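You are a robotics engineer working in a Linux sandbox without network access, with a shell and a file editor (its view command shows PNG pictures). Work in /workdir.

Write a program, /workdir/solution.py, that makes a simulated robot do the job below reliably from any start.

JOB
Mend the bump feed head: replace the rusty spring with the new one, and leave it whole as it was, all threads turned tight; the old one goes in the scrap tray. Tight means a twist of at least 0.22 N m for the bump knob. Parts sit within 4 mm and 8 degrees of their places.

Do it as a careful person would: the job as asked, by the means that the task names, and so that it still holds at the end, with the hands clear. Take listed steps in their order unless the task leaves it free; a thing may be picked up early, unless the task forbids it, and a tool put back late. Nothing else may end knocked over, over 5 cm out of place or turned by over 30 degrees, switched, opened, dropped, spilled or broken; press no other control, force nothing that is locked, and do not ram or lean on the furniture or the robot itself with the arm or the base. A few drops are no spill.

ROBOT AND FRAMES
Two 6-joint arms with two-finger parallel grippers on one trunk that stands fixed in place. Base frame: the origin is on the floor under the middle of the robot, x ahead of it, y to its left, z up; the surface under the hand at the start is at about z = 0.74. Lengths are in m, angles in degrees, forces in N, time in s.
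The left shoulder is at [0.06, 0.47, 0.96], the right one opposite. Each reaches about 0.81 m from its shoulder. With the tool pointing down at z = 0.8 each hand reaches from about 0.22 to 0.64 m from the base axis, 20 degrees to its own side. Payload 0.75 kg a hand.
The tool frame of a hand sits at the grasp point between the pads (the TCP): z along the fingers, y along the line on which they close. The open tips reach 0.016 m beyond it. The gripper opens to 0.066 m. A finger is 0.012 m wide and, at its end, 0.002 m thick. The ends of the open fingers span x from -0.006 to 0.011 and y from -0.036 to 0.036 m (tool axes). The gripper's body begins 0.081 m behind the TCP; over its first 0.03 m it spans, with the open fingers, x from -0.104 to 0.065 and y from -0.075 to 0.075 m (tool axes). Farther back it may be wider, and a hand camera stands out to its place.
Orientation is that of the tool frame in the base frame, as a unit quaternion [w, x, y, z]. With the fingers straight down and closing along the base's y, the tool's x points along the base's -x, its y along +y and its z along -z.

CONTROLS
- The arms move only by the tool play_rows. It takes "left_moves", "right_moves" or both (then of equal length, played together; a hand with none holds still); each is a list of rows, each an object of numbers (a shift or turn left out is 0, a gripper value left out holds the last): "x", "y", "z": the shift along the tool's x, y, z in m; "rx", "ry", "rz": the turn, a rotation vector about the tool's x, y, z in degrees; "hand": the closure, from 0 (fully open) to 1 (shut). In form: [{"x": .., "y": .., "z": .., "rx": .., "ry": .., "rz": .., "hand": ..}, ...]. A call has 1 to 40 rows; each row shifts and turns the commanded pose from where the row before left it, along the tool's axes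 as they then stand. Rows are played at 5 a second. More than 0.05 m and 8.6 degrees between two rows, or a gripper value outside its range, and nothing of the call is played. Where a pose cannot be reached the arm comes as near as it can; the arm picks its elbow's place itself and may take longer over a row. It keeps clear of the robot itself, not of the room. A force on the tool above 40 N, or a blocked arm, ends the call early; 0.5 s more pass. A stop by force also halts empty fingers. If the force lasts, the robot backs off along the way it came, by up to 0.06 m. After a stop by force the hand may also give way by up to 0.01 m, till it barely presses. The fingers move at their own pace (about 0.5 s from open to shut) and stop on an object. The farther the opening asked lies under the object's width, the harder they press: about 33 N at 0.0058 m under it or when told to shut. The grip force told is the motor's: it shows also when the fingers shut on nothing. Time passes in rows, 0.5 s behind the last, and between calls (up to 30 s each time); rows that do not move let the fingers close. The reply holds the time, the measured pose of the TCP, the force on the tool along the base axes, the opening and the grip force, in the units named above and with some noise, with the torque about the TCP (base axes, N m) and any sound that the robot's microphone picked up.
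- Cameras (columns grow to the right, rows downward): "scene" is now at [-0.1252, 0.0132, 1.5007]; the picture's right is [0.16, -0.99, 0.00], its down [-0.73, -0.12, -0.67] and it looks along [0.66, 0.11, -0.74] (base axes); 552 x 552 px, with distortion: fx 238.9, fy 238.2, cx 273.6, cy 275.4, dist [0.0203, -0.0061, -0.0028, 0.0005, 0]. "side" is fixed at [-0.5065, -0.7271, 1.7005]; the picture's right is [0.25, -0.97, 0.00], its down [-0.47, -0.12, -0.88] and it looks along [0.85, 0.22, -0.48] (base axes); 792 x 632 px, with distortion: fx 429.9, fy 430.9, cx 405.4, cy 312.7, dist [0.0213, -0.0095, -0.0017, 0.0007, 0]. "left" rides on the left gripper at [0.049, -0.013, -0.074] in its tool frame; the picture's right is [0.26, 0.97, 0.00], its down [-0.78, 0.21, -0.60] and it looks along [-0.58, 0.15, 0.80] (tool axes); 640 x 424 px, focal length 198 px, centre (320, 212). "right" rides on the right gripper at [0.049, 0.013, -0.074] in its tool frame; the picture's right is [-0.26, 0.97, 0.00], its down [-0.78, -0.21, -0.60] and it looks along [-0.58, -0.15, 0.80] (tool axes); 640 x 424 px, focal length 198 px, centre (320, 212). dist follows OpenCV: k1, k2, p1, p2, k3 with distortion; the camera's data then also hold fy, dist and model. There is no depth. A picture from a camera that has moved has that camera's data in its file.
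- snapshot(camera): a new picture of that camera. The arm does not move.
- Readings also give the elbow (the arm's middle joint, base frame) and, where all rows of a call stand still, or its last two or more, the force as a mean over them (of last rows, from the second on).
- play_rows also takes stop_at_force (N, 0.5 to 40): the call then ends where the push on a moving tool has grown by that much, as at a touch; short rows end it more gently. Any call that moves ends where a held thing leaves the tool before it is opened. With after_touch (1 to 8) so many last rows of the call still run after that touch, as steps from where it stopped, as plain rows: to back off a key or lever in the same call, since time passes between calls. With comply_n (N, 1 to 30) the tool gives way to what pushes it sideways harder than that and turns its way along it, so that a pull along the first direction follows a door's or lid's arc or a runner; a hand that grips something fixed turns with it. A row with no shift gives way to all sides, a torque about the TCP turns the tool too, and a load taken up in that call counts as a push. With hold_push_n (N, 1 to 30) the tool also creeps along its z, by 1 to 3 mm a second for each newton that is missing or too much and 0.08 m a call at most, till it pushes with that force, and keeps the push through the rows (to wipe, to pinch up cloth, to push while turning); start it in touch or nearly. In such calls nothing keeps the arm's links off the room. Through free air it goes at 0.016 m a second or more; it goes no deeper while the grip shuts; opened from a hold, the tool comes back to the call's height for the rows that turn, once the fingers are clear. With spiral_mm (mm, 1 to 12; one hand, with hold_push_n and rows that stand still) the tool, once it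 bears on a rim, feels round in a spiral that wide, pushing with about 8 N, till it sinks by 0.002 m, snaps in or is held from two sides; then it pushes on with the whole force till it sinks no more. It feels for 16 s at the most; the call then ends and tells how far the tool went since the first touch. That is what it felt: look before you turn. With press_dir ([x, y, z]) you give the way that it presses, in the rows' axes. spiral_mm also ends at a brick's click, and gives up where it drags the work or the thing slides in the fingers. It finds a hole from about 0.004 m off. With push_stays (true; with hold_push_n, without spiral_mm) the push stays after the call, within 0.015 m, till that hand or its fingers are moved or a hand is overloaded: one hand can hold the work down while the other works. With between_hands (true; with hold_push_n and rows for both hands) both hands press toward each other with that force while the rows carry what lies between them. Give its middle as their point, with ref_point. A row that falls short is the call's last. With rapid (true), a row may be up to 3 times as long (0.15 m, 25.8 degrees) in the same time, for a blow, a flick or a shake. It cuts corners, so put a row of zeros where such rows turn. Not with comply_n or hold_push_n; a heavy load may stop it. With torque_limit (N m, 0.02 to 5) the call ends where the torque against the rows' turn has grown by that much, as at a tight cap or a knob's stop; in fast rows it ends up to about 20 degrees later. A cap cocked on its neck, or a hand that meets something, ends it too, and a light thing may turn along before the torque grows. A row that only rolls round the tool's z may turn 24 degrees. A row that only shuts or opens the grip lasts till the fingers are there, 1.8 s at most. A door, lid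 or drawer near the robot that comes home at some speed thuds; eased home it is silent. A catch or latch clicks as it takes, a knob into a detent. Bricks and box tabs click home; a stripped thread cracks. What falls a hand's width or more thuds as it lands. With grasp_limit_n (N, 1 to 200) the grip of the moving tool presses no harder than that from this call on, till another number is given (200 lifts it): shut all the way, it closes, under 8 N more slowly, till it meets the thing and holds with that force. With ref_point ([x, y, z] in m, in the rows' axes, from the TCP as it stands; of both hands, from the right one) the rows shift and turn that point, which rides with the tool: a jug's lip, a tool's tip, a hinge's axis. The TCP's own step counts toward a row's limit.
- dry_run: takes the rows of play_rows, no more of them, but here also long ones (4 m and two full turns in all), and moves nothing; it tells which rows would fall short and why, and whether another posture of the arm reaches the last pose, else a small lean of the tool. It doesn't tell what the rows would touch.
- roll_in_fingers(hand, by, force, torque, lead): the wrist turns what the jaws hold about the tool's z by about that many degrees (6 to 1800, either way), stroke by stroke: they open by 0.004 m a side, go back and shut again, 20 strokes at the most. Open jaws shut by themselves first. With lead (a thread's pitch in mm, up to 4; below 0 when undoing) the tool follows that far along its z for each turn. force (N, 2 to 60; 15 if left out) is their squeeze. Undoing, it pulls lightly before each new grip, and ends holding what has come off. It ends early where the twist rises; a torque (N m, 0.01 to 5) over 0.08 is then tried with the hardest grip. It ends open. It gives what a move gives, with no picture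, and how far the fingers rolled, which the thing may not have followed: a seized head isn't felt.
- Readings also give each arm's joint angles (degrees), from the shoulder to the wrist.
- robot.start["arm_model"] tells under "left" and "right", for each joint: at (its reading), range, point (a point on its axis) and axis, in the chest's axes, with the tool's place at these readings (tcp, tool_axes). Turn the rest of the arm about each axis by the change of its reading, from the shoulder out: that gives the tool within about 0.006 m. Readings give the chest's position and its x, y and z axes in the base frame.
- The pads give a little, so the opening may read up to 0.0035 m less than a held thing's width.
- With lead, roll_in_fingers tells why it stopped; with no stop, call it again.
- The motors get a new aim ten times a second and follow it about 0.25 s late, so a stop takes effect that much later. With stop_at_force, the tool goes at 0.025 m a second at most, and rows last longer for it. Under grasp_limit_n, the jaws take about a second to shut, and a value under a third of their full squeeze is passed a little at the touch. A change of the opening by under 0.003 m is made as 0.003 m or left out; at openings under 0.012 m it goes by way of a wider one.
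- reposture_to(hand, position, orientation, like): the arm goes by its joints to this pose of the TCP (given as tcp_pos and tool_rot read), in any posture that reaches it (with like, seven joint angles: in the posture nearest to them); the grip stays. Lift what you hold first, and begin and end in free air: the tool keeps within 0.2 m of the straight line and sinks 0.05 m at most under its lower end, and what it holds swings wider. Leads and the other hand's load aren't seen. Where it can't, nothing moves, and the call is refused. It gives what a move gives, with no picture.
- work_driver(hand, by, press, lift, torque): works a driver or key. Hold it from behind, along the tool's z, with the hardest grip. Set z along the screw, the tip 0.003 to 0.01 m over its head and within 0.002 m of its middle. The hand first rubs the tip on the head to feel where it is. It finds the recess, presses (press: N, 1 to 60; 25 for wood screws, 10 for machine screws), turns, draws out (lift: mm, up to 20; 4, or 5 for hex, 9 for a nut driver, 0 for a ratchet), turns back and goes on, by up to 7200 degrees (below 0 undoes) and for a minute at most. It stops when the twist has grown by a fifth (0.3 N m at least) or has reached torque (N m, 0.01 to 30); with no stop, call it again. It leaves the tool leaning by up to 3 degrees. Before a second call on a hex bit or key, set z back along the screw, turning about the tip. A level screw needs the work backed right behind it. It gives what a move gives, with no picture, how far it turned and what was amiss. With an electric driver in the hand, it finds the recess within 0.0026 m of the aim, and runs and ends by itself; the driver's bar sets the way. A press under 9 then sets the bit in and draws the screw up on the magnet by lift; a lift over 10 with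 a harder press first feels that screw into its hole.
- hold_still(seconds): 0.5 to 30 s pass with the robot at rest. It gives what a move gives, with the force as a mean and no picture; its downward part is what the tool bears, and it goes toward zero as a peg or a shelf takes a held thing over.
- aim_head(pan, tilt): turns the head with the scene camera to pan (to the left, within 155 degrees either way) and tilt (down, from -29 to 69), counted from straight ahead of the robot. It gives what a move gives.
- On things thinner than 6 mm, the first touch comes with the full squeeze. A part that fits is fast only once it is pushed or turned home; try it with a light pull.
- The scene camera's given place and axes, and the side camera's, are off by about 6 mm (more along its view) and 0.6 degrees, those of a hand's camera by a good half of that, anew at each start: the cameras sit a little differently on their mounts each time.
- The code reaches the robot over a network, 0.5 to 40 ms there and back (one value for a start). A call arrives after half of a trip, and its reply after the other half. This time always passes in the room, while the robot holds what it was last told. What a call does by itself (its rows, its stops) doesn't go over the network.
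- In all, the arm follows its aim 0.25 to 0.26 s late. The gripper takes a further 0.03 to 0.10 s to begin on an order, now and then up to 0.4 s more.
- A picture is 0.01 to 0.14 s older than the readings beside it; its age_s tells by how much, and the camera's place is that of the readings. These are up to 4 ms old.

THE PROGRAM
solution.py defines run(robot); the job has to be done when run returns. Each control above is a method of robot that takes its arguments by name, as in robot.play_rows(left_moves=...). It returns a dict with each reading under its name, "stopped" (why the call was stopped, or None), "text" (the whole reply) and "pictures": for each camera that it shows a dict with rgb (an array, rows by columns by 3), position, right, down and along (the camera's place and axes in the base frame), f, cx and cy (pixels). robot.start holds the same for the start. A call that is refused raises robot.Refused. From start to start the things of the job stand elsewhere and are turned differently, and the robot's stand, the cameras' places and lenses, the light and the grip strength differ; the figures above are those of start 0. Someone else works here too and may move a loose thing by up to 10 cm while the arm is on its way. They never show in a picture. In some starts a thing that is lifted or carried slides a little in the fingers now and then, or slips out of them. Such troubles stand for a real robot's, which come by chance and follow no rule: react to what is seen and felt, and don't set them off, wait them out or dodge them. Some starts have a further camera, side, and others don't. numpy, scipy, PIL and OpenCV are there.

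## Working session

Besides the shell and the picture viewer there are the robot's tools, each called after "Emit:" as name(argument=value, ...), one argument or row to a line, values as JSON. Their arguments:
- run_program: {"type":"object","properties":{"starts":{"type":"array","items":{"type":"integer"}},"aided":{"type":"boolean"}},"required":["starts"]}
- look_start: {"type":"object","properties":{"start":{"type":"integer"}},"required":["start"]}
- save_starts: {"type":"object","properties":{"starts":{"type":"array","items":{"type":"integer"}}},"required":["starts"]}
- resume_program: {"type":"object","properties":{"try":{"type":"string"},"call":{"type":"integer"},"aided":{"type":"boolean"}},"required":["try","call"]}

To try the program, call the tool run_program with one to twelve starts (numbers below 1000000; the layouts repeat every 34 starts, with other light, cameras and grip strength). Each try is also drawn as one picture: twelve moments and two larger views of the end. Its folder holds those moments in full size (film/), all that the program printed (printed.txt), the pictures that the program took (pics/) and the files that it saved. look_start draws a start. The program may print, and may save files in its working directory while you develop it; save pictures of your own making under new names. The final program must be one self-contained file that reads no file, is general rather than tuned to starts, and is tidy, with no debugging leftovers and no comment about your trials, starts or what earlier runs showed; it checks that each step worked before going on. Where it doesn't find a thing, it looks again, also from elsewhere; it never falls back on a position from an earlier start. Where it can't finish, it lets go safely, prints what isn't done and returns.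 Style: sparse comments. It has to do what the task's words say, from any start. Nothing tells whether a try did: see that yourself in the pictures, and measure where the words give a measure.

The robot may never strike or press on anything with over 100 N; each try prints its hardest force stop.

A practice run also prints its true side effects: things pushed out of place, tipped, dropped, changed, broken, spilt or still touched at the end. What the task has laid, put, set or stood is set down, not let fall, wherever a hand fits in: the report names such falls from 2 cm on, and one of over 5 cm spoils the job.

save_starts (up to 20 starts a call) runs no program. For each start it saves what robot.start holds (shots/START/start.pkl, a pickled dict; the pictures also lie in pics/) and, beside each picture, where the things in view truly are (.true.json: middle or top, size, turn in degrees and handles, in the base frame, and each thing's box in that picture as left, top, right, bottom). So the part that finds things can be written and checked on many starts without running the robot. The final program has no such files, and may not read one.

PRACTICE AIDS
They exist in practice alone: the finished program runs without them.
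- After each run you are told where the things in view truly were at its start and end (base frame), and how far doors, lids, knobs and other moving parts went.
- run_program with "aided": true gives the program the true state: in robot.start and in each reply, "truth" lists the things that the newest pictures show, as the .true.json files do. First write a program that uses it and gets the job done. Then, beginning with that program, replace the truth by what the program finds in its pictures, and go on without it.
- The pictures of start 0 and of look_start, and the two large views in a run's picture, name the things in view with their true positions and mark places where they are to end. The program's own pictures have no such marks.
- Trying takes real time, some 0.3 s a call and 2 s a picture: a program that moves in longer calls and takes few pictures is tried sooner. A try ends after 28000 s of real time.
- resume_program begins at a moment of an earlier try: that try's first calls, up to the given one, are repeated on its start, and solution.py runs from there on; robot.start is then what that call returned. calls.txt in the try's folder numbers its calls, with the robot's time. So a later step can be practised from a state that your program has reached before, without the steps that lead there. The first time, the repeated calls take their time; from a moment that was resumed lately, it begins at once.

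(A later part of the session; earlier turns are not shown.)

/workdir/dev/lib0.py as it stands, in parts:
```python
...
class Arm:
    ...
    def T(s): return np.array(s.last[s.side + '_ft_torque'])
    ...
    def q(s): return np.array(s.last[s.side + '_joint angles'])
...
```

```bash
cd /workdir; head -12 runs/004_start0/printed.txt | cut -c1-250; cat > an1.py <<'E'
import pickle,numpy as np
from scipy.spatial.transform import Rotation as Rot
np.set_printoptions(precision=2,suppress=True,linewidth=200)
m,log=pickle.load(open('runs/004_start0/log.pkl','rb'))
M=m['left']
def fk(q):
    R=np.eye(3);t=np.zeros(3);J=[]
    for i in range(7):
        a=np.array(M['axis'][i]);
        if np.linalg.norm(a)<0.5: continue
        a=a/np.linalg.norm(a);pt=np.array(M['point'][i])
        J.append((R@a,R@pt+t))
        Ri=Rot.from_rotvec(a*np.radians(q[i]-M['at'][i])).as_matrix()
        t=R@(pt-Ri@pt)+t; R=R@Ri
    p=R@np.array(M['tcp'])+t
    Rt=R@np.array(M['tool_axes']).T
    Jm=np.array([np.r_[np.cross(a,p-o),a] for a,o in J]).T
    return p+[0,0,0.96],Rt,Jm
for l in log:
    if l['tag'] in('rx','ry','rz','rand'): continue
    p,R,J=fk(l['q'])
    e=np.r_[l['p']-l['cp'],Rot.from_matrix(l['R']@l['cR'].T).as_rotvec()]
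    dq=np.degrees(np.linalg.solve(J,e))
    tau=J.T@np.r_[l['F'],l['T']]
    print(l['tag'],'fk',(p-l['p'])*1e3,'cp',(l['cp']-[.42,.08,.93])*1e3,'e',e[:3]*1e3,'dq',dq,'tau',tau)
E
python3 an1.py | awk 'NR<46 || (NR>85 && NR<150)'
```

```text
 left t 4.1 p [0.4166 0.0793 0.93  ] err_mm [-3.4 -0.7  0. ] rot [0.15 0.06 0.44] F [-9.5 10.  -2.3] T [-0.07 -0.08  0.05] gap 0.066 0.1 q [47.7 37.9  0.  57.9 -0.1 84.4  3. ] None
every row is in reach
wait left t 4.8 p [0.4171 0.0788 0.9303] err_mm [-2.9 -1.2  0.3] rot [ 0.11 -0.04  0.33] F [-9.7  9.3 -2.5] T [-0.04 -0.09  0.09] gap 0.066 0.1 q [47.7 38.   0.  57.7 -0.1 84.5  3. ] None
wait left t 5.5 p [0.4172 0.0789 0.9304] err_mm [-2.8 -1.1  0.4] rot [ 0.11 -0.04  0.33] F [-10.5   8.7  -1.9] T [-0.04 -0.07  0.07] gap 0.066 0.1 q [47.7 38.   0.  57.7 -0.1 84.5  3. ] None
wait left t 6.2 p [0.4173 0.0789 0.9304] err_mm [-2.7 -1.1  0.4] rot [ 0.11 -0.04  0.33] F [-8.7  8.1 -2.2] T [-0.08 -0.04  0.04] gap 0.066 0.0 q [47.6 38.   0.  57.7 -0.1 84.5  3. ] None
hold left t 11.7 p [0.4178 0.0787 0.9305] err_mm [-2.2 -1.3  0.5] rot [ 0.11 -0.04  0.44] F [-6.7  7.3 -0.8] T [-0.02 -0.03  0.11] gap 0.066 0.1 q [47.6 38.1  0.  57.5 -0.1 84.5  2.9] None
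t: 11.7
left_tcp_pos: [0.4178, 0.0787, 0.9305]
left_tool_rot: [0.0, 0.379, 0.925, 0.001]
left_contact_force: [-6.7, 7.3, -0.8]
left_mean force: [-7.64, 7.54, -1.32]
left_ft_torque: [-0.02, -0.03, 0.11]
go fk [-0.25 -0.41  0.03] cp [ 0. -0. -0.] e [-3.4 -0.7  0. ] dq [ 0.34 -0.32  0.56 -0.05 -0.09  0.79] tau [0.1  1.52 3.75 0.05 2.65 0.05]
wait fk [-0.48 -0.2  -0.15] cp [ 0. -0. -0.] e [-2.9 -1.2  0.3] dq [ 0.36 -0.24  0.36 -0.1  -0.08  0.7 ] tau [0.39 1.63 3.73 0.15 2.59 0.09]
wait fk [-0.58 -0.3  -0.25] cp [ 0. -0. -0.] e [-2.8 -1.1  0.4] dq [ 0.34 -0.24  0.35 -0.1  -0.06  0.69] tau [0.94 1.33 3.59 0.36 2.62 0.07]
wait fk [ 0.    0.32 -0.25] cp [ 0. -0. -0.] e [-2.7 -1.1  0.4] dq [ 0.33 -0.23  0.32 -0.1  -0.05  0.68] tau [0.47 1.43 3.29 0.22 2.28 0.04]
hold fk [ 0.01 -0.03 -0.23] cp [ 0. -0. -0.] e [-2.2 -1.3  0.5] dq [ 0.31 -0.1   0.09 -0.1   0.07  0.76] tau [-0.1   0.68  2.47  0.01  1.94  0.11]
x fk [0.43 0.01 0.4 ] cp [ 1.5 -0.  -0. ] e [-2.9 -1.3  0.1] dq [ 0.36 -0.22  0.37 -0.1  -0.1   0.71] tau [0.41 1.11 3.51 0.17 2.67 0.06]
x fk [-0.06  0.04 -0.41] cp [ 3. -0. -0.] e [-2.5 -1.5 -0.2] dq [ 0.35 -0.1   0.23 -0.1  -0.07  0.69] tau [0.45 0.79 3.22 0.18 2.58 0.07]
x fk [ 0.15 -0.01 -0.19] cp [ 4.5 -0.  -0. ] e [-3.  -1.4 -0.2] dq [ 0.38 -0.22  0.42 -0.1  -0.16  0.72] tau [0.38 1.35 3.63 0.17 2.69 0.1 ]
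x fk [-0.01  0.33  0.36] cp [ 6. -0. -0.] e [-3.1 -1.7  0. ] dq [ 0.41 -0.18  0.33 -0.1  -0.1   0.75] tau [0.42 1.44 3.68 0.17 2.7  0.09]
x fk [0.3  0.38 0.1 ] cp [ 7.5 -0.  -0. ] e [-2.5 -1.6  0.7] dq [ 0.33 -0.02 -0.11 -0.05  0.27  0.67] tau [0.23 1.54 3.72 0.14 2.74 0.1 ]
x fk [-0.22 -0.14  0.19] cp [ 9. -0. -0.] e [-3.  -1.6  0.3] dq [ 0.39 -0.2   0.3  -0.1  -0.05  0.73] tau [0.17 1.15 3.5  0.09 2.7  0.09]
x fk [-0.15  0.16 -0.24] cp [10.5 -0.  -0. ] e [-2.  -1.9 -0.3] dq [ 0.31  0.16 -0.22 -0.06  0.22  0.65] tau [0.85 1.68 3.89 0.37 2.86 0.11]
x fk [ 0.1   0.22 -0.33] cp [12. -0. -0.] e [-2.8 -1.6  0. ] dq [ 0.35 -0.06  0.11 -0.05  0.1   0.69] tau [0.34 1.68 3.95 0.17 2.92 0.12]
x fk [ 0.15 -0.18  0.72] cp [13.5 -0.  -0. ] e [-2.4 -1.9  0.3] dq [ 0.36 -0.03  0.   -0.1   0.08  0.7 ] tau [0.17 1.41 3.71 0.09 2.85 0.09]
x fk [ 0.2   0.38 -0.02] cp [15. -0. -0.] e [-2.8 -2.3  0.3] dq [ 0.42 -0.03  0.   -0.1   0.08  0.76] tau [-0.36  2.13  4.01 -0.07  2.78  0.1 ]
x fk [0.38 0.31 0.2 ] cp [13.5 -0.  -0. ] e [-0.3 -2.1  0.6] dq [ 0.22  0.41 -0.86 -0.1   0.49  0.55] tau [-0.25 -1.23 -0.77 -0.07 -0.04  0.05]
x fk [0.32 0.26 0.3 ] cp [12. -0. -0.] e [ 1.5 -2.3  0.5] dq [ 0.07  0.66 -1.29 -0.05  0.52  0.41] tau [ 0.33 -1.13 -1.51  0.09 -0.84  0.03]
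x fk [ 0.34  0.3  -0.72] cp [10.5 -0.  -0. ] e [ 1.8 -1.1 -3.6] dq [-0.02  0.94 -1.01 -0.11  0.37  0.33] tau [ 0.59 -0.99 -2.71  0.22 -2.05 -0.01]
x fk [ 0.07  0.58 -0.54] cp [ 9. -0. -0.] e [ 3.3 -1.1 -4.3] dq [-0.15  1.35 -1.61 -0.07  0.67  0.19] tau [-0.01 -1.99 -3.23 -0.06 -2.03 -0.05]
x fk [ 0.14  0.38 -0.49] cp [ 7.5 -0.  -0. ] e [ 3.3  0.6 -8.5] dq [-0.26  1.6  -1.25 -0.09  0.57  0.08] tau [-0.01 -0.93 -3.51 -0.07 -2.88 -0.1 ]
x fk [ 0.28  0.48 -0.15] cp [ 6. -0. -0.] e [  3.8   1.4 -10.6] dq [-0.36  1.83 -1.26 -0.1   0.61  0.09] tau [ 0.11 -0.79 -3.62 -0.   -3.01 -0.08]
x fk [ 0.2  -0.05 -0.15] cp [ 4.5 -0.  -0. ] e [  3.5   1.2 -10.8] dq [-0.32  1.81 -1.18 -0.1   0.55  0.13] tau [-0.09 -0.78 -3.86 -0.12 -3.27 -0.12]
x fk [0.27 0.4  0.27] cp [ 3. -0. -0.] e [  3.5   0.9 -11. ] dq [-0.3   1.87 -1.24 -0.1   0.55  0.15] tau [-0.42 -0.97 -3.82 -0.28 -3.09 -0.09]
x fk [-0.02  0.14 -0.01] cp [ 1.5 -0.  -0. ] e [  3.6   1.6 -10.2] dq [-0.38  1.57 -0.86 -0.04  0.31  0.06] tau [-0.49 -0.48 -3.66 -0.23 -3.19 -0.12]
x fk [-0.01 -0.04  0.32] cp [ 0. -0. -0.] e [ 3.7  1.4 -9.7] dq [-0.42  1.57 -0.94  0.07  0.35  0.01] tau [ 0.09 -1.07 -3.49 -0.03 -2.78  0.01]
x fk [ 0.14 -0.37 -0.42] cp [-1.5 -0.  -0. ] e [  3.8   1.2 -10. ] dq [-0.43  1.73 -1.17  0.11  0.52 -0.11] tau [ 0.05 -0.86 -3.89 -0.05 -3.16 -0.02]
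x fk [-0.35 -0.12 -0.31] cp [-3. -0. -0.] e [ 4.1  1.4 -9.9] dq [-0.47  1.73 -1.19  0.11  0.54 -0.15] tau [ 0.05 -0.86 -3.85 -0.07 -3.11 -0.07]
x fk [-0.31  0.09 -0.32] cp [-4.5 -0.  -0. ] e [ 4.1  1.4 -9.7] dq [-0.47  1.72 -1.19  0.11  0.56 -0.3 ] tau [-0.41 -0.75 -3.72 -0.26 -3.04 -0.06]
x fk [-0.03 -0.04 -0.03] cp [-6. -0. -0.] e [  4.1   1.5 -10.2] dq [-0.48  1.71 -1.08  0.11  0.45 -0.41] tau [-0.26 -1.31 -3.99 -0.18 -2.98 -0.11]
x fk [0.07 0.04 0.36] cp [-7.5 -0.  -0. ] e [  3.8   1.9 -10. ] dq [-0.5   1.66 -1.02  0.16  0.54 -0.55] tau [-0.19 -1.39 -4.09 -0.16 -3.03 -0.08]
x fk [ 0.48 -0.03  0.36] cp [-9. -0. -0.] e [ 3.7  1.9 -9.3] dq [-0.48  1.52 -0.9   0.11  0.46 -0.52] tau [-0.19 -0.28 -3.53 -0.21 -3.07 -0.14]
x fk [-0.23 -0.35 -0.41] cp [-10.5  -0.   -0. ] e [ 3.9  1.7 -9.8] dq [-0.48  1.6  -0.95  0.12  0.43 -0.53] tau [-1.02 -0.71 -3.66 -0.46 -2.96 -0.07]
x fk [0.53 0.06 0.29] cp [-12.  -0.  -0.] e [ 3.5  1.2 -9.3] dq [-0.44  1.47 -0.81  0.18  0.26 -0.49] tau [-0.61 -0.45 -3.23 -0.3  -2.64 -0.05]
x fk [-0.1  -0.04 -0.14] cp [-13.5  -0.   -0. ] e [ 3.7  0.7 -9.5] dq [-0.4   1.73 -1.23  0.13  0.57 -0.44] tau [-0.11 -0.02 -3.23 -0.17 -2.88 -0.12]
x fk [-0.32 -0.4   0.03] cp [-15.  -0.  -0.] e [ 3.7  1.6 -9.1] dq [-0.43  1.59 -1.04  0.02  0.58 -0.46] tau [-0.45 -0.38 -3.5  -0.26 -2.92 -0.1 ]
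x fk [-0.17 -0.24  0.01] cp [-13.5  -0.   -0. ] e [ 2.   1.5 -9.6] dq [-0.32  1.3  -0.44  0.13  0.22 -0.37] tau [-0.53 -0.03 -2.29 -0.31 -2.09 -0.09]
x fk [-0.38  0.04 -0.59] cp [-12.  -0.  -0.] e [ 0.2  1.8 -9.5] dq [-0.18  1.09 -0.07  0.08  0.22 -0.22] tau [-0.29  1.51  0.38 -0.12 -0.48  0.01]
x fk [-0.4  -0.19 -0.54] cp [-10.5  -0.   -0. ] e [-0.9  1.6 -8. ] dq [-0.06  0.8   0.15  0.03  0.18 -0.09] tau [-0.13  1.42  1.58  0.03  0.69 -0.02]
x fk [-0.05  0.15 -0.39] cp [-9. -0. -0.] e [-1.6  0.5 -6.1] dq [ 0.1   0.5   0.29 -0.01 -0.03  0.07] tau [-0.08  1.4   2.38  0.04  1.41  0.03]
x fk [-0.08 -0.03 -0.73] cp [-7.5 -0.  -0. ] e [-2.2 -0.3 -3.7] dq [ 0.2   0.25  0.27 -0.01 -0.01  0.18] tau [0.2  1.42 3.05 0.16 2.   0.06]
x fk [-0.27  0.02 -0.65] cp [-6. -0. -0.] e [-3.1 -0.8 -1.7] dq [ 0.29 -0.    0.34  0.05  0.03  0.26] tau [0.2  1.2  3.14 0.17 2.19 0.06]
x fk [-0.13 -0.22  0.07] cp [-4.5 -0.  -0. ] e [-3.8 -1.6  0.3] dq [ 0.43 -0.12  0.16 -0.    0.22  0.4 ] tau [0.34 1.32 3.57 0.22 2.58 0.11]
x fk [-0.11 -0.14 -0.12] cp [-3. -0. -0.] e [-3.9 -1.9  0.2] dq [ 0.45 -0.08  0.11 -0.    0.23  0.43] tau [0.48 1.04 3.43 0.28 2.59 0.15]
x fk [-0.39 -0.16 -0.17] cp [-1.5 -0.  -0. ] e [-2.7 -1.8  0.2] dq [ 0.35  0.1  -0.22 -0.    0.37  0.32] tau [0.4  1.31 3.55 0.22 2.58 0.1 ]
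x fk [-0.03  0.11 -0.04] cp [ 0. -0. -0.] e [-3.1 -2.3 -0.1] dq [ 0.42  0.13 -0.22 -0.    0.34  0.39] tau [-0.04  1.35  3.46  0.03  2.51  0.1 ]
z fk [ 0.18  0.16 -0.38] cp [ 0.  -0.   1.5] e [ -1.   -3.5 -10.4] dq [ 0.36  1.64 -0.94 -0.07  0.22  0.34] tau [-0.25 -0.23 -3.11 -0.05 -2.91  0.06]
z fk [ 0.15 -0.08  0.36] cp [ 0. -0.  3.] e [ -1.4  -2.8 -11.7] dq [ 0.36  1.61 -0.62 -0.12  0.09  0.35] tau [ 0.48  0.19 -2.13  0.26 -2.19  0.06]
z fk [ 0.38 -0.06  0.28] cp [ 0.  -0.   4.5] e [ -2.1  -2.3 -13.1] dq [ 0.34  1.61 -0.36 -0.03  0.03  0.32] tau [ 0.34  0.85 -1.02  0.17 -1.49  0.1 ]
z fk [ 0.28  0.02 -0.17] cp [ 0. -0.  6.] e [ -2.9  -1.4 -13.6] dq [ 0.37  1.68 -0.38 -0.08  0.38  0.35] tau [0.08 2.65 1.7  0.06 0.14 0.06]
z fk [-0.02 -0.06 -0.24] cp [ 0.  -0.   7.5] e [ -2.8  -1.1 -14.5] dq [ 0.34  1.66 -0.17 -0.09  0.19  0.32] tau [ 0.35  2.22  1.13  0.17 -0.18  0.06]
z fk [-0.28  0.01  0.32] cp [ 0. -0.  9.] e [ -2.7  -1.  -15.1] dq [ 0.3   1.76 -0.23 -0.04  0.26  0.28] tau [ 0.19  2.33  1.14  0.12 -0.22  0.06]
z fk [ 0.02 -0.1  -0.02] cp [ 0.  -0.  10.5] e [ -2.9  -1.  -14.7] dq [ 0.32  1.71 -0.21 -0.04  0.29  0.29] tau [ 0.07  2.24  1.07  0.08 -0.23  0.1 ]
z fk [-0.11  0.03 -0.17] cp [ 0. -0. 12.] e [ -2.7  -1.2 -15. ] dq [ 0.32  1.78 -0.28 -0.04  0.29  0.29] tau [ 0.28  2.16  1.02  0.13 -0.25  0.04]
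z fk [-0.31  0.04  0.13] cp [ 0.  -0.  13.5] e [ -2.6  -1.1 -13.9] dq [ 0.28  1.59 -0.16  0.02  0.2   0.25] tau [ 0.1   1.35 -0.13  0.1  -0.9   0.1 ]
z fk [-0.46  0.03 -0.23] cp [ 0. -0. 15.] e [ -2.9  -0.6 -14.5] dq [ 0.29  1.59 -0.03 -0.04  0.23  0.26] tau [ 0.83  2.33  1.09  0.34 -0.26  0.05]
z fk [-0.56  0.03 -0.53] cp [ 0.  -0.  13.5] e [ -2.8  -0.6 -12.7] dq [ 0.3   1.47 -0.17 -0.09  0.38  0.28] tau [ 0.05  0.97 -0.1   0.1  -0.59  0.06]
z fk [-0.29 -0.23 -0.15] cp [ 0. -0. 12.] e [ -2.1  -1.4 -11.1] dq [ 0.26  1.44 -0.42  0.02  0.37  0.23] tau [ 0.18  0.67 -0.81  0.16 -1.09  0.09]
z fk [-0.25 -0.26 -0.28] cp [ 0.  -0.  10.5] e [-1.2 -2.4 -9.5] dq [ 0.28  1.42 -0.72 -0.02  0.32  0.25] tau [-0.02 -0.5  -2.74  0.04 -2.34  0.03]
z fk [-0.18 -0.46  0.64] cp [ 0. -0.  9.] e [-1.  -2.5 -8. ] dq [ 0.27  1.45 -1.04 -0.02  0.62  0.24] tau [ 0.04 -0.11 -1.95  0.09 -1.76  0.11]
z fk [-0.4  -0.55  0.3 ] cp [ 0.  -0.   7.5] e [-0.6 -2.6 -7.2] dq [ 0.28  1.33 -0.99 -0.12  0.48  0.26] tau [-0.48 -1.05 -3.49 -0.11 -2.76  0.06]
z fk [-0.    0.52 -0.08] cp [ 0. -0.  6.] e [-0.9 -2.4 -7.4] dq [ 0.27  1.34 -0.97 -0.07  0.55  0.25] tau [ 0.46  0.04 -1.8   0.2  -1.72  0.05]
z fk [ 0.24  0.24 -0.31] cp [ 0.  -0.   4.5] e [-0.7 -2.6 -6.2] dq [ 0.29  1.29 -1.11 -0.12  0.64  0.27] tau [ 0.24 -0.8  -2.86  0.16 -2.28  0.05]
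z fk [ 0.04  0.31 -0.44] cp [ 0. -0.  3.] e [-0.3 -2.9 -5.1] dq [ 0.26  1.25 -1.26 -0.07  0.67  0.24] tau [-0.21 -0.79 -2.87 -0.02 -2.24  0.08]
z fk [ 0.11  0.06 -0.02] cp [ 0.  -0.   1.5] e [-0.5 -2.5 -6.1] dq [ 0.25  1.16 -0.91 -0.07  0.41  0.22] tau [ 0.15 -1.03 -3.2   0.09 -2.44  0.08]
z fk [ 0.14 -0.02 -0.35] cp [ 0. -0. -0.] e [-0.1 -2.9 -4.8] dq [ 0.22  1.14 -1.12 -0.01  0.49  0.2 ] tau [ 0.61 -0.8  -2.68  0.28 -2.05  0.08]
z fk [ 0.2  -0.04 -0.31] cp [ 0.  -0.  -1.5] e [-0.5 -2.5 -4.9] dq [ 0.23  1.   -0.84 -0.01  0.36  0.2 ] tau [ 0.07 -0.83 -2.67  0.11 -2.04  0.1 ]
z fk [-0.09 -0.02 -0.29] cp [ 0. -0. -3.] e [-0.6 -2.1 -5.5] dq [ 0.23  1.06 -0.83 -0.07  0.44  0.21] tau [ 0.1  -0.52 -2.31  0.08 -1.87  0.09]
z fk [-0.13  0.11 -0.23] cp [ 0.  -0.  -4.5] e [-0.4 -2.4 -5.1] dq [ 0.21  1.   -0.81 -0.01  0.32  0.18] tau [ 0.26 -1.07 -2.66  0.1  -1.87  0.  ]
z fk [-0.24  0.1  -0.45] cp [ 0. -0. -6.] e [-0.1 -2.6 -3.9] dq [ 0.22  0.96 -0.97 -0.06  0.42  0.2 ] tau [ 0.13 -1.52 -3.02  0.09 -1.96  0.08]
z fk [ 0.13 -0.31 -0.26] cp [ 0.  -0.  -7.5] e [-0.  -2.7 -2.6] dq [ 0.2   0.82 -0.97 -0.01  0.41  0.17] tau [-0.13 -1.01 -2.41  0.02 -1.68  0.07]
z fk [-0.1  -0.02 -0.37] cp [ 0. -0. -9.] e [-0.5 -2.2 -4.1] dq [ 0.22  0.82 -0.69 -0.06  0.27  0.2 ] tau [-0.41 -1.11 -2.16 -0.08 -1.41  0.09]
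z fk [-0.31  0.08 -0.49] cp [  0.   -0.  -10.5] e [-0.1 -2.5 -3. ] dq [ 0.23  0.82 -0.89 -0.11  0.38  0.22] tau [-0.21 -0.82 -2.58 -0.03 -1.92  0.09]
z fk [-0.24 -0.24 -0.4 ] cp [  0.  -0. -12.] e [ 0.3 -2.7 -1.6] dq [ 0.15  0.7  -0.95  0.05  0.35  0.23] tau [ 0.22 -1.13 -2.14  0.14 -1.35  0.06]
z fk [-0.21 -0.13 -0.55] cp [  0.   -0.  -13.5] e [-0.1 -2.4 -1.5] dq [ 0.18  0.71 -0.98 -0.01  0.53  0.26] tau [ 0.47 -1.59 -2.56  0.22 -1.5   0.06]
z fk [-0.32 -0.13 -0.67] cp [  0.  -0. -15.] e [ 0.2 -2.6 -0.4] dq [ 0.15  0.62 -1.04  0.05  0.52  0.23] tau [ 0.14 -1.05 -2.16  0.13 -1.4   0.06]
z fk [-0.32 -0.23 -0.57] cp [  0.   -0.  -13.5] e [ 0.2 -2.5 -2. ] dq [ 0.15  0.66 -0.8   0.05  0.24  0.22] tau [ 0.23 -0.36 -0.47  0.14 -0.31  0.08]
z fk [-0.19 -0.52 -0.37] cp [  0.  -0. -12.] e [-0.4 -1.7 -3.7] dq [ 0.18  0.74 -0.61 -0.06  0.28  0.26] tau [-0.24  0.37 -0.18 -0.06 -0.38  0.09]
z fk [-0.15 -0.41  0.57] cp [  0.   -0.  -10.5] e [-1.1 -1.1 -5.2] dq [ 0.19  0.78 -0.39 -0.07  0.28  0.28] tau [0.59 1.17 1.29 0.23 0.54 0.05]
z fk [-0.27 -0.35  0.59] cp [ 0. -0. -9.] e [-1.4 -0.7 -6.2] dq [ 0.17  0.78 -0.2  -0.02  0.19  0.25] tau [-0.16  1.72  2.55  0.01  1.41  0.11]
z fk [-0.54 -0.33  0.31] cp [ 0.  -0.  -7.5] e [-1.6 -0.2 -7.4] dq [ 0.15  0.92 -0.21 -0.02  0.32  0.23] tau [0.37 2.18 2.6  0.16 1.24 0.08]
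z fk [-0.68 -0.37  0.11] cp [ 0. -0. -6.] e [-1.7  0.1 -8.7] dq [ 0.14  0.89  0.09 -0.02  0.04  0.22] tau [0.4  1.78 1.71 0.17 0.59 0.06]
z fk [-0.26 -0.63  0.28] cp [ 0.  -0.  -4.5] e [-1.7 -0.1 -8.3] dq [ 0.15  0.91 -0.01 -0.02  0.13  0.23] tau [0.03 1.84 2.33 0.06 1.17 0.08]
z fk [-0.33 -0.62 -0.01] cp [ 0. -0. -3.] e [-2.1  0.4 -9.5] dq [ 0.17  0.92  0.2  -0.08  0.06  0.26] tau [0.08 1.76 2.04 0.1  0.92 0.12]
z fk [ 0.4  -0.08  0.19] cp [ 0.  -0.  -1.5] e [-1.7  0.  -8.6] dq [ 0.17  1.02 -0.16 -0.08  0.32  0.25] tau [0.39 1.81 2.15 0.22 1.   0.04]
z fk [ 0.16  0.18 -0.01] cp [ 0. -0. -0.] e [-1.7  0.  -9.9] dq [ 0.17  1.06  0.02 -0.08  0.1   0.25] tau [-0.18  1.95  1.32 -0.02  0.18  0.06]
rand2 fk [ 0.03 -0.   -0.5 ] cp [  1.91  -6.04 -35.9 ] e [ 2.99 -0.46  3.1 ] dq [-0.22  0.09 -0.78  0.04  0.25  0.16] tau [ 0.5  -1.34 -1.4   0.08 -0.56  0.06]
rand2 fk [-0.25  0.28 -0.03] cp [-2.94 85.9  14.36] e [-0.36 -2.6  -6.76] dq [ 0.15  1.13 -0.5   0.27  0.14 -0.68] tau [ 0.37 -0.36 -3.15 -0.04 -2.17 -0.11]
rand2 fk [-0.11 -0.26 -0.  ] cp [ 37.18 -53.28  32.97] e [-4.68 22.68 -2.17] dq [ -1.09 -57.7  115.72   0.97 -57.77  13.74] tau [-0.17 -0.5   0.44 -0.11  1.26  0.1 ]
rand2 fk [-0.16  0.03 -0.05] cp [-52.05  24.54 -37.17] e [-15.25   4.86 -11.63] dq [ 1.07 -1.16  4.39  0.05 -2.66 11.56] tau [ 0.12 -0.07 -2.85 -0.07 -2.04 -0.  ]
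rand2 fk [ 0.05 -0.11  0.26] cp [-1.54 16.74 59.72] e [-21.06  12.66  -4.72] dq [ 0.6  -6.33 11.43  0.44 -5.85 10.3 ] tau [ 0.18  0.92  2.47 -0.03  1.69 -0.11]
rand2 fk [ 0.3   0.34 -0.28] cp [ 10.15  17.78 -26.49] e [-18.45  11.42   0.69] dq [ 0.74 -4.92  8.33 -0.36 -4.35 11.51] tau [ 0.08 -1.41 -1.27  0.11 -0.3   0.09]
rand2 fk [-0.18  0.24 -0.33] cp [-22.27 117.9   53.4 ] e [-35.33   4.8   -8.9 ] dq [ 3.05 -5.19  8.82 -0.46 -3.92 13.47] tau [-0.16  0.18 -2.66 -0.07 -2.03  0.06]
rand2 fk [-0.13 -0.19  0.09] cp [-4.91  7.58 -0.84] e [-15.09  16.72  -4.06] dq [ 0.01 -5.28  9.71 -0.17 -5.56  9.94] tau [-0.48  0.49  2.76 -0.35  2.04 -0.08]
rand2 fk [ 0.28  0.09 -0.08] cp [-86.56 106.53  38.71] e [-30.14  -2.93  -8.81] dq [ 4.63 -2.16  4.53 -1.61 -1.69 16.36] tau [-0.5  -0.16 -2.6  -0.21 -1.6   0.08]
rand2 fk [ 0.14 -0.23  0.04] cp [-46.22 -29.94   5.03] e [-8.38  9.94 -4.33] dq [ 0.71 -2.71  5.44 -1.66 -3.   11.31] tau [-0.46  1.34  3.46 -0.14  2.15 -0.1 ]
rand2 fk [-0.05  0.15 -0.08] cp [-35.27 -20.3  -30.92] e [-12.73   7.9   -4.28] dq [ 0.61 -3.34  6.72 -0.07 -4.21 10.5 ] tau [0.2  0.91 3.49 0.04 2.43 0.09]
rand2 fk [-0.34  0.08 -0.22] cp [-68.08 128.42  -3.49] e [-36.72  -2.92  -9.01] dq [ 4.16 -3.21  6.37  0.7  -3.14 14.37] tau [ 0.51 -0.2  -2.67  0.35 -1.71  0.11]
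rand2 fk [0.14 0.23 0.07] cp [-29.54 130.92   9.99] e [-40.76   6.38  -5.69] dq [ 2.85 -6.2   9.93  0.95 -4.52 12.16] tau [ 0.32  0.66  2.58  0.05  1.38 -0.13]
rand2 fk [ 0.06 -0.18 -0.14] cp [51.83 32.01 35.77] e [-24.53  21.19  -5.07] dq [-0.08 -9.02 16.63  0.26 -8.26  9.53] tau [ 0.14  1.46  3.66 -0.03  2.61 -0.08]
rand2 fk [ 0.12 -0.37  0.57] cp [-33.66  86.9   31.11] e [-28.04   6.5   -9.91] dq [ 2.09 -4.55  8.56 -0.19 -5.07 12.01] tau [-0.72  0.25 -2.38 -0.23 -1.76 -0.06]
rand2 fk [0.24 0.08 0.21] cp [ 48.39 133.59 -38.53] e [-41.59  18.11  -4.77] dq [ 0.36 -7.85 13.98  1.52 -6.67 10.32] tau [-0.63  0.54  2.55 -0.06  1.54  0.15]
rand2 fk [-0.23  0.13 -0.01] cp [-76.2  134.53  48.99] e [-35.7   -1.73  -8.29] dq [ 4.84 -3.99  6.52 -0.91 -2.89 15.7 ] tau [-0.23  0.27 -2.12 -0.2  -1.65 -0.1 ]
rand2 fk [-0.15  0.14 -0.02] cp [ 28.3  124.71 -13.39] e [-40.7   16.09  -4.71] dq [ 0.88 -7.89 13.35  1.16 -6.55 10.42] tau [0.34 0.38 2.74 0.14 1.71 0.09]
rand2 fk [-0.02  0.19 -0.24] cp [-93.52  86.4   21.44] e [-26.68  -3.6   -8.44] dq [ 4.15 -2.07  4.51 -1.6  -2.92 15.45] tau [-0.46  0.35 -2.06 -0.06 -1.46  0.12]
rand2 fk [-0.3  -0.28  0.04] cp [21.27 42.55 52.91] e [-26.67  16.55  -5.21] dq [ 1.17 -6.64 11.41 -1.09 -5.45 11.9 ] tau [0.07 0.39 2.91 0.16 2.09 0.11]
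rand2 fk [0.63 0.21 0.25] cp [-44.91  26.06  56.61] e [-16.29   5.64 -10.81] dq [ 1.44 -2.95  6.62 -0.86 -4.16 11.65] tau [-0.05 -0.11 -2.91 -0.09 -2.22 -0.08]
rand2 fk [-0.05  0.12 -0.17] cp [ 42.1  -14.83 -27.54] e [-14.5   18.83  -3.46] dq [-0.33 -6.98 13.47  0.03 -7.29 10.08] tau [ 0.37 -0.13  0.93  0.15  1.01  0.09]
rand2 fk [ 0.16  0.21 -0.36] cp [ 29.55  52.1  -11.16] e [-26.45  14.6  -12.34] dq [ 0.62 -4.79 10.6   0.52 -5.3  10.23] tau [ 0.5  -0.42 -3.3   0.11 -2.37 -0.09]
rand2 fk [-0.03  0.14 -0.1 ] cp [53.45 13.88 15.26] e [-17.95  25.72  -4.46] dq [-0.6  -7.26 13.48 -0.36 -6.23 10.41] tau [-0.24  1.33  3.59  0.02  2.5  -0.09]
```

```bash
cd /workdir
cat > an2.py <<'E'
import pickle,numpy as np,cv2
from scipy.spatial.transform import Rotation as Rot
np.set_printoptions(precision=4,suppress=True,linewidth=200)
ims=[]
for s in range(12):
    d=pickle.load(open(f'shots/{s}/start.pkl','rb'))
    for side in('left','right'):
        p=d['pictures'][side];q=d[side+'_tool_rot'];R=Rot.from_quat(q[1:]+q[:1]).as_matrix()
        if s<5: print(s,side,R.T@(p['position']-d[side+'_tcp_pos']),R.T@p['right'],R.T@p['down'],R.T@p['along'],p['f'],p['cx'],p['cy'])
    ims.append(cv2.resize(d['pictures']['left']['rgb'][:,:,::-1],None,fx=.7,fy=.7,interpolation=cv2.INTER_AREA))
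cv2.imwrite('v/a.png',np.vstack([np.hstack(ims[i:i+4]) for i in range(0,12,4)]))
im=cv2.imread('runs/003_start0/pics/012_left.png')
g=(255*(im/255.)**0.45).astype(np.uint8)
cv2.imwrite('v/b.png',cv2.resize(g,None,fx=2,fy=2,interpolation=cv2.INTER_CUBIC))
E
python3 an2.py
```

```text
0 left [ 0.0492 -0.0133 -0.0743] [0.2568 0.9665 0.0007] [-0.7745  0.2063 -0.5981] [-0.5782  0.1529  0.8014] 198.3 320.0 212.0
0 right [ 0.048   0.0129 -0.0735] [-0.2568  0.9665 -0.0005] [-0.7753 -0.2062 -0.5971] [-0.5771 -0.1529  0.8022] 198.3 320.0 212.0
1 left [ 0.0484 -0.0122 -0.0743] [ 0.2553  0.9668 -0.    ] [-0.7758  0.2049 -0.5969] [-0.577   0.1524  0.8023] 198.3 320.0 212.0
1 right [ 0.0488  0.0126 -0.0732] [-0.2568  0.9664 -0.0004] [-0.7766 -0.2066 -0.5952] [-0.5754 -0.1524  0.8036] 198.3 320.0 212.0
2 left [ 0.048  -0.0133 -0.0746] [0.2562 0.9667 0.0011] [-0.775   0.2059 -0.5974] [-0.5777  0.1523  0.8019] 198.3 320.0 212.0
2 right [ 0.0486  0.0136 -0.0736] [-0.2562  0.9667 -0.0006] [-0.7752 -0.2058 -0.5974] [-0.5776 -0.1526  0.802 ] 198.3 320.0 212.0
3 left [ 0.0489 -0.0118 -0.0746] [0.2569 0.9665 0.0009] [-0.7753  0.2066 -0.5968] [-0.577   0.1526  0.8024] 198.3 320.0 212.0
3 right [ 0.0486  0.012  -0.0729] [-0.2554  0.9668 -0.001 ] [-0.7758 -0.2057 -0.5964] [-0.5769 -0.1516  0.8026] 198.3 320.0 212.0
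4 left [ 0.0494 -0.0124 -0.0745] [ 0.2558  0.9667 -0.0003] [-0.7764  0.2052 -0.5958] [-0.5759  0.1527  0.803 ] 198.3 320.0 212.0
4 right [ 0.0484  0.0122 -0.0734] [-0.2574  0.9663 -0.0006] [-0.7757 -0.207  -0.5963] [-0.5762 -0.1529  0.8028] 198.3 320.0 212.0
```

View /workdir/v/a.png

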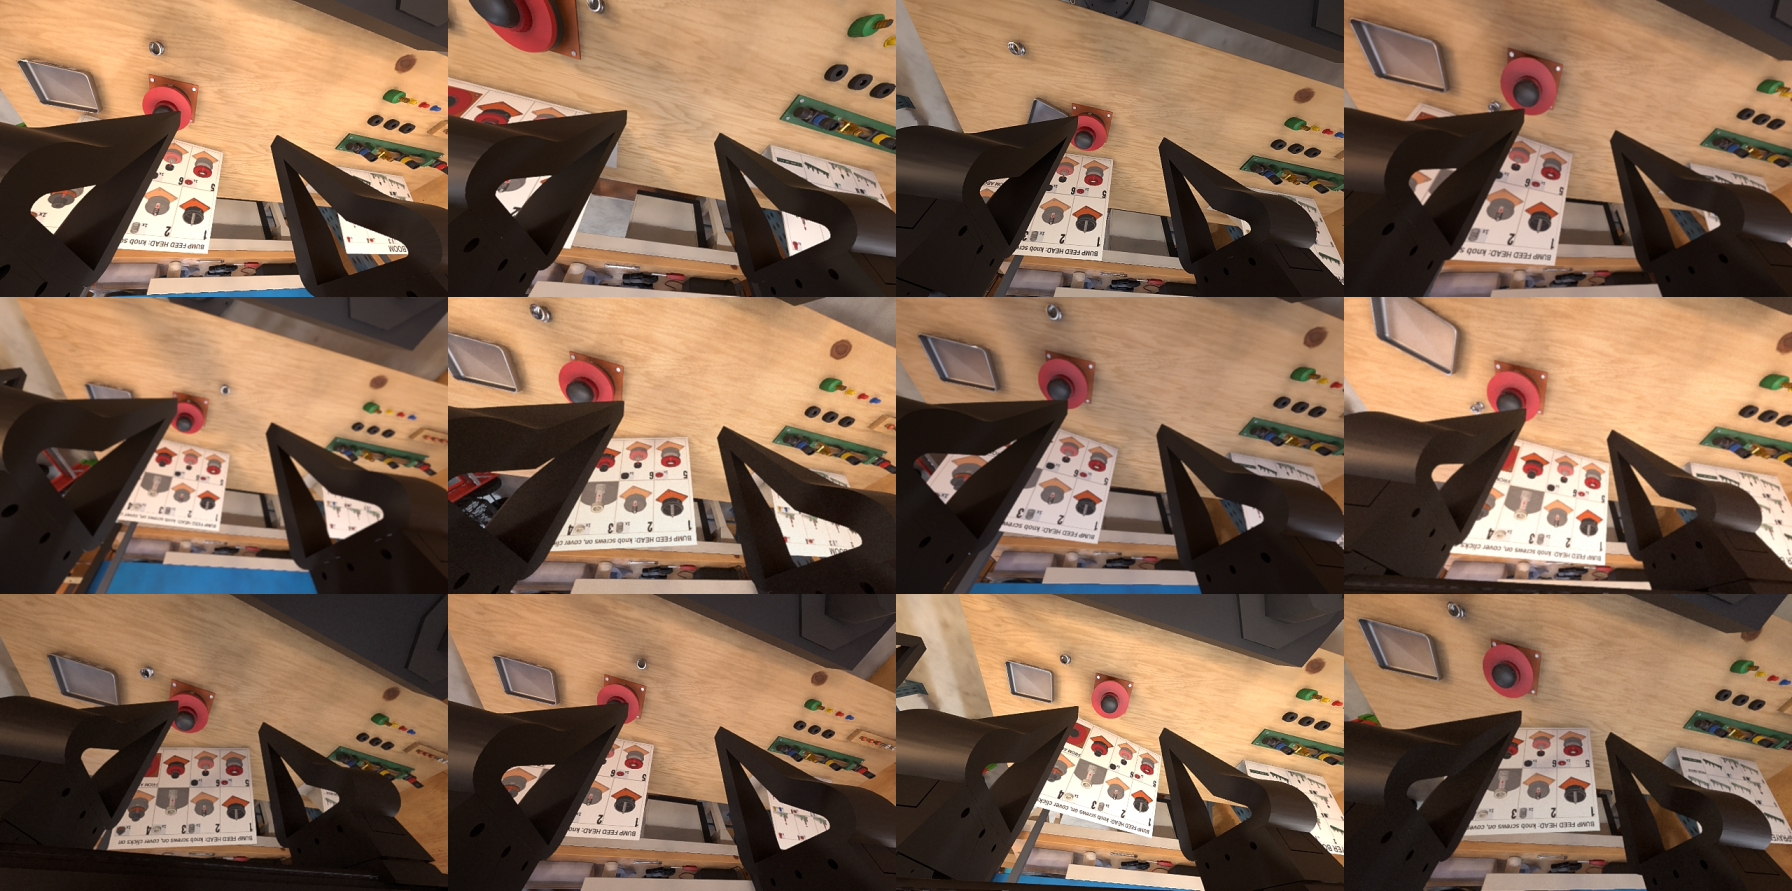

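View /workdir/v/b.png

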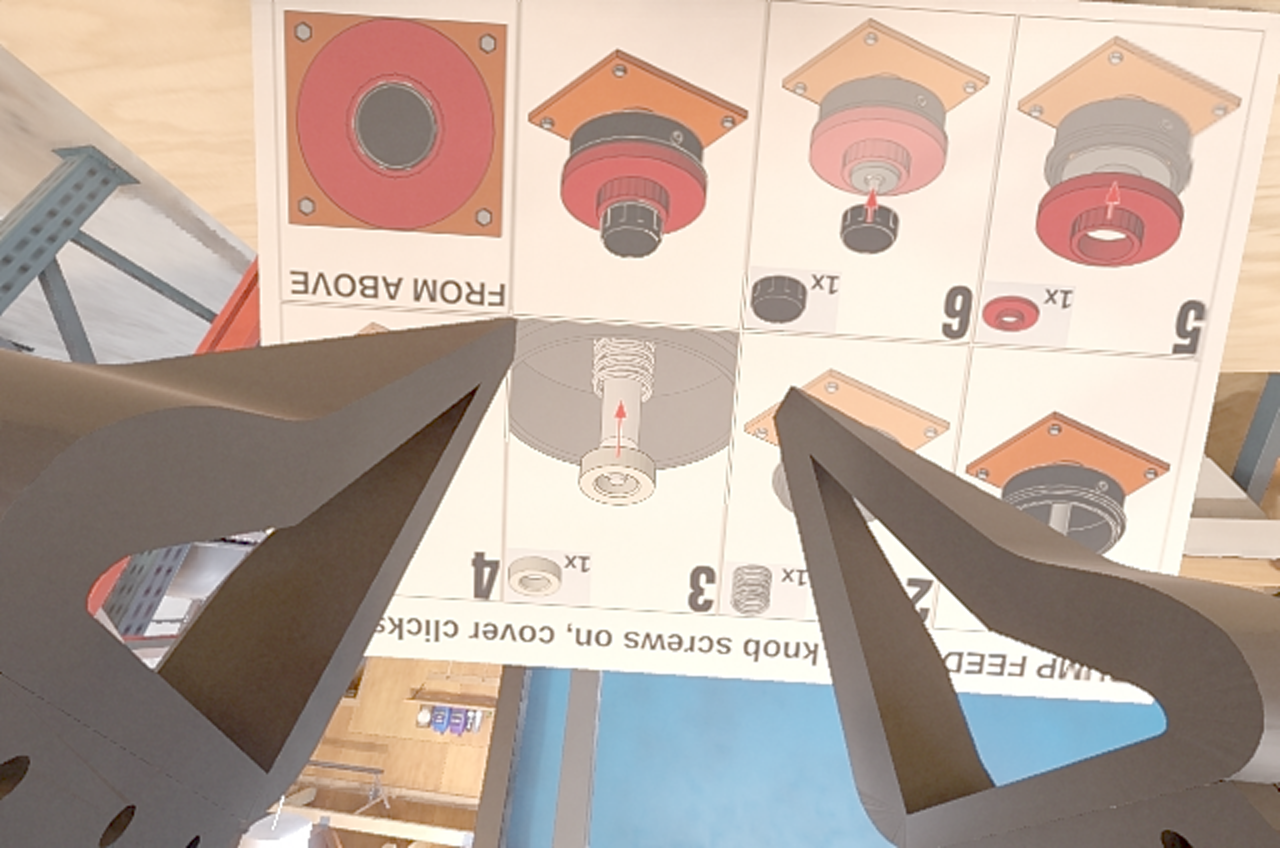

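```bash
cd /workdir; cat > zoom.py <<'E'
import sys,cv2,numpy as np
# zoom.py out scale gamma file:x0,y0,x1,y1 ...
out,sc,g=sys.argv[1],float(sys.argv[2]),float(sys.argv[3]); ims=[]
for a in sys.argv[4:]:
    f,c=a.split(':'); x0,y0,x1,y1=map(int,c.split(','))
    im=cv2.imread(f)[y0:y1,x0:x1]
    im=(255*(im/255.)**g).astype(np.uint8)
    im=cv2.resize(im,None,fx=sc,fy=sc,interpolation=cv2.INTER_CUBIC)
    for x in range((x0+19)//20*20,x1,20): cv2.putText(im,str(x),(int((x-x0+.5)*sc)-10,22),0,0.35,(0,255,255),1); cv2.line(im,(int((x-x0+.5)*sc),0),(int((x-x0+.5)*sc),8),(0,255,255))
    for y in range((y0+19)//20*20,y1,20): cv2.putText(im,str(y),(10,int((y-y0+.5)*sc)+4),0,0.35,(0,255,255),1); cv2.line(im,(0,int((y-y0+.5)*sc)),(8,int((y-y0+.5)*sc)),(0,255,255))
    ims.append(im)
H=max(i.shape[0] for i in ims)
cv2.imwrite(out,np.hstack([cv2.copyMakeBorder(i,0,H-i.shape[0],0,4,cv2.BORDER_CONSTANT) for i in ims]))
E
P=runs/003_start0/pics; python3 zoom.py v/a.png 4 0.7 $P/036_left.png:210,210,400,424 $P/034_left.png:240,110,400,300
```

```text
(no output)
```

View /workdir/v/a.png

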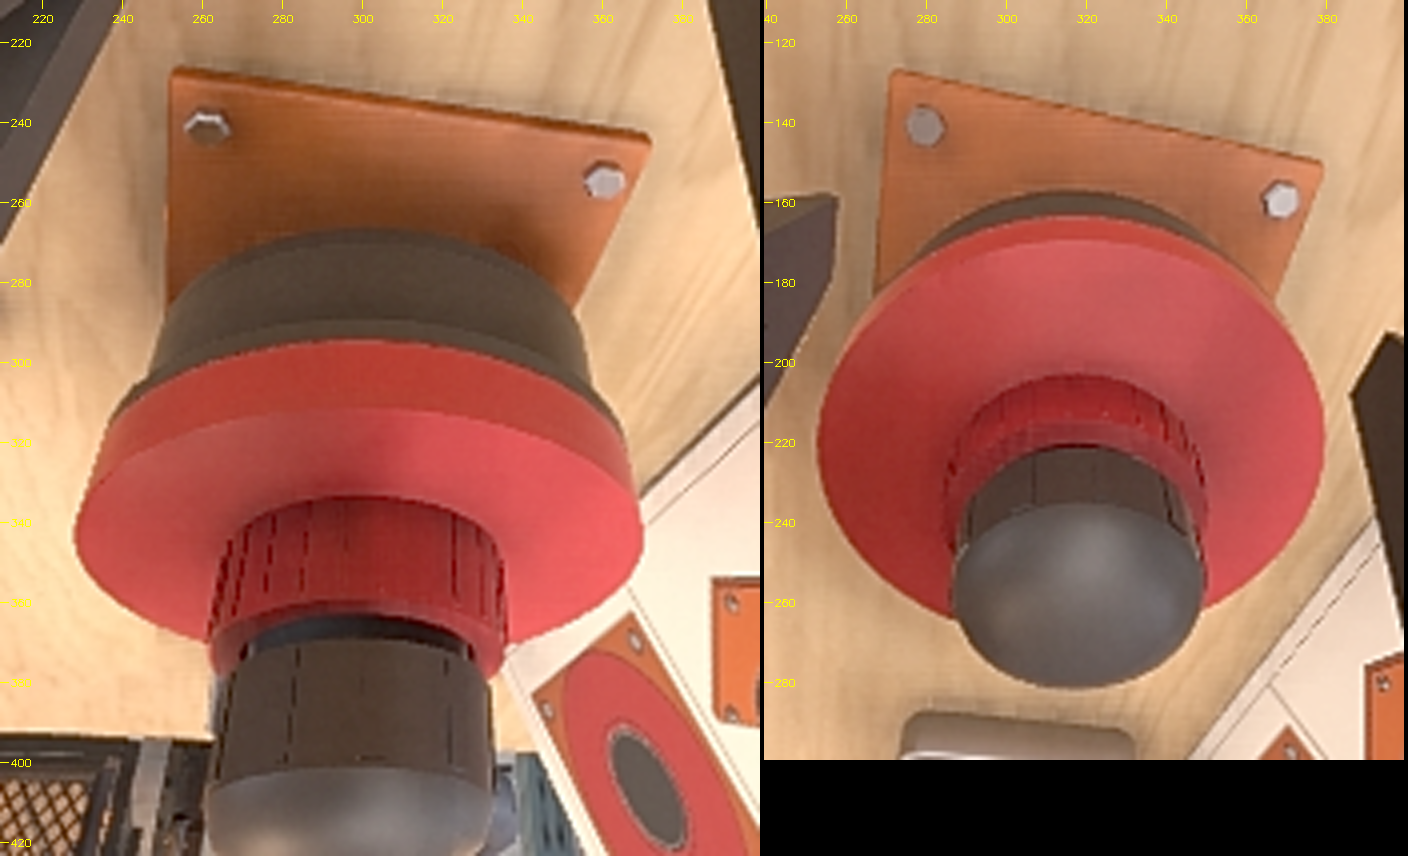

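```bash
cd /workdir; cat > geo0.py <<'E'
# offline geometry tool
import numpy as np, cv2, json
from scipy.spatial.transform import Rotation as Rot
from scipy.optimize import least_squares
from scipy.ndimage import map_coordinates
np.set_printoptions(precision=4,suppress=True,linewidth=200)
def load(f):
    j=json.load(open(f+'.json')); im=cv2.imread(f+'.png')
    R=np.array([j['right'],j['down'],j['along']]).T; u,_,vt=np.linalg.svd(R)
    return dict(im=im,p=np.array(j['position']),R=u@vt,f=j['f'],c=np.array([j['cx'],j['cy']])-0.5,name=f)
def pose(v,x): return v['p']+x[:3], Rot.from_rotvec(x[3:6]).as_matrix()@v['R']
def proj(v,x,P):
    p,R=pose(v,x); Q=(P-p)@R
    return Q[...,:2]/Q[...,2:]*v['f']+v['c']
def circ(c,r,z,n=72,a=None):
    if a is None: a=np.arange(n)*2*np.pi/n
    return np.c_[c[0]+r*np.cos(a),c[1]+r*np.sin(a),np.full(len(a),z)]
def backz(v,x,uv,z):
    p,R=pose(v,x); d=np.c_[(np.atleast_2d(uv)-v['c'])/v['f'],np.ones(len(np.atleast_2d(uv)))]@R.T
    return p+d*((z-p[2])/d[:,2:])
E
cat > an3.py <<'E'
from geo0 import *
P='runs/003_start0/pics/'
vs=[load(P+n+'_left') for n in '018 020 023 026 028 031 034 036 039'.split()]
c=np.array([.42,.08]); ims=[]
for v in vs:
    im=v['im'].copy(); x=np.zeros(6)
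    for r,z in((.0545,.798),(.0545,.811),(.023,.848)):
        for u in proj(v,x,circ(c,r,z)): cv2.circle(im,tuple(np.round(u).astype(int)),1,(0,255,0),-1)
    for sx in(-1,1):
        for sy in(-1,1):
            u=proj(v,x,np.array([c[0]+sx*.055,c[1]+sy*.055,.744])); cv2.circle(im,tuple(np.round(u).astype(int)),2,(255,0,0),-1)
    ims.append(im[:,130:480])
cv2.imwrite('v/a.png',np.vstack([np.hstack(ims[i:i+3]) for i in (0,3,6)]))
E
python3 an3.py
```

```text
(no output)
```

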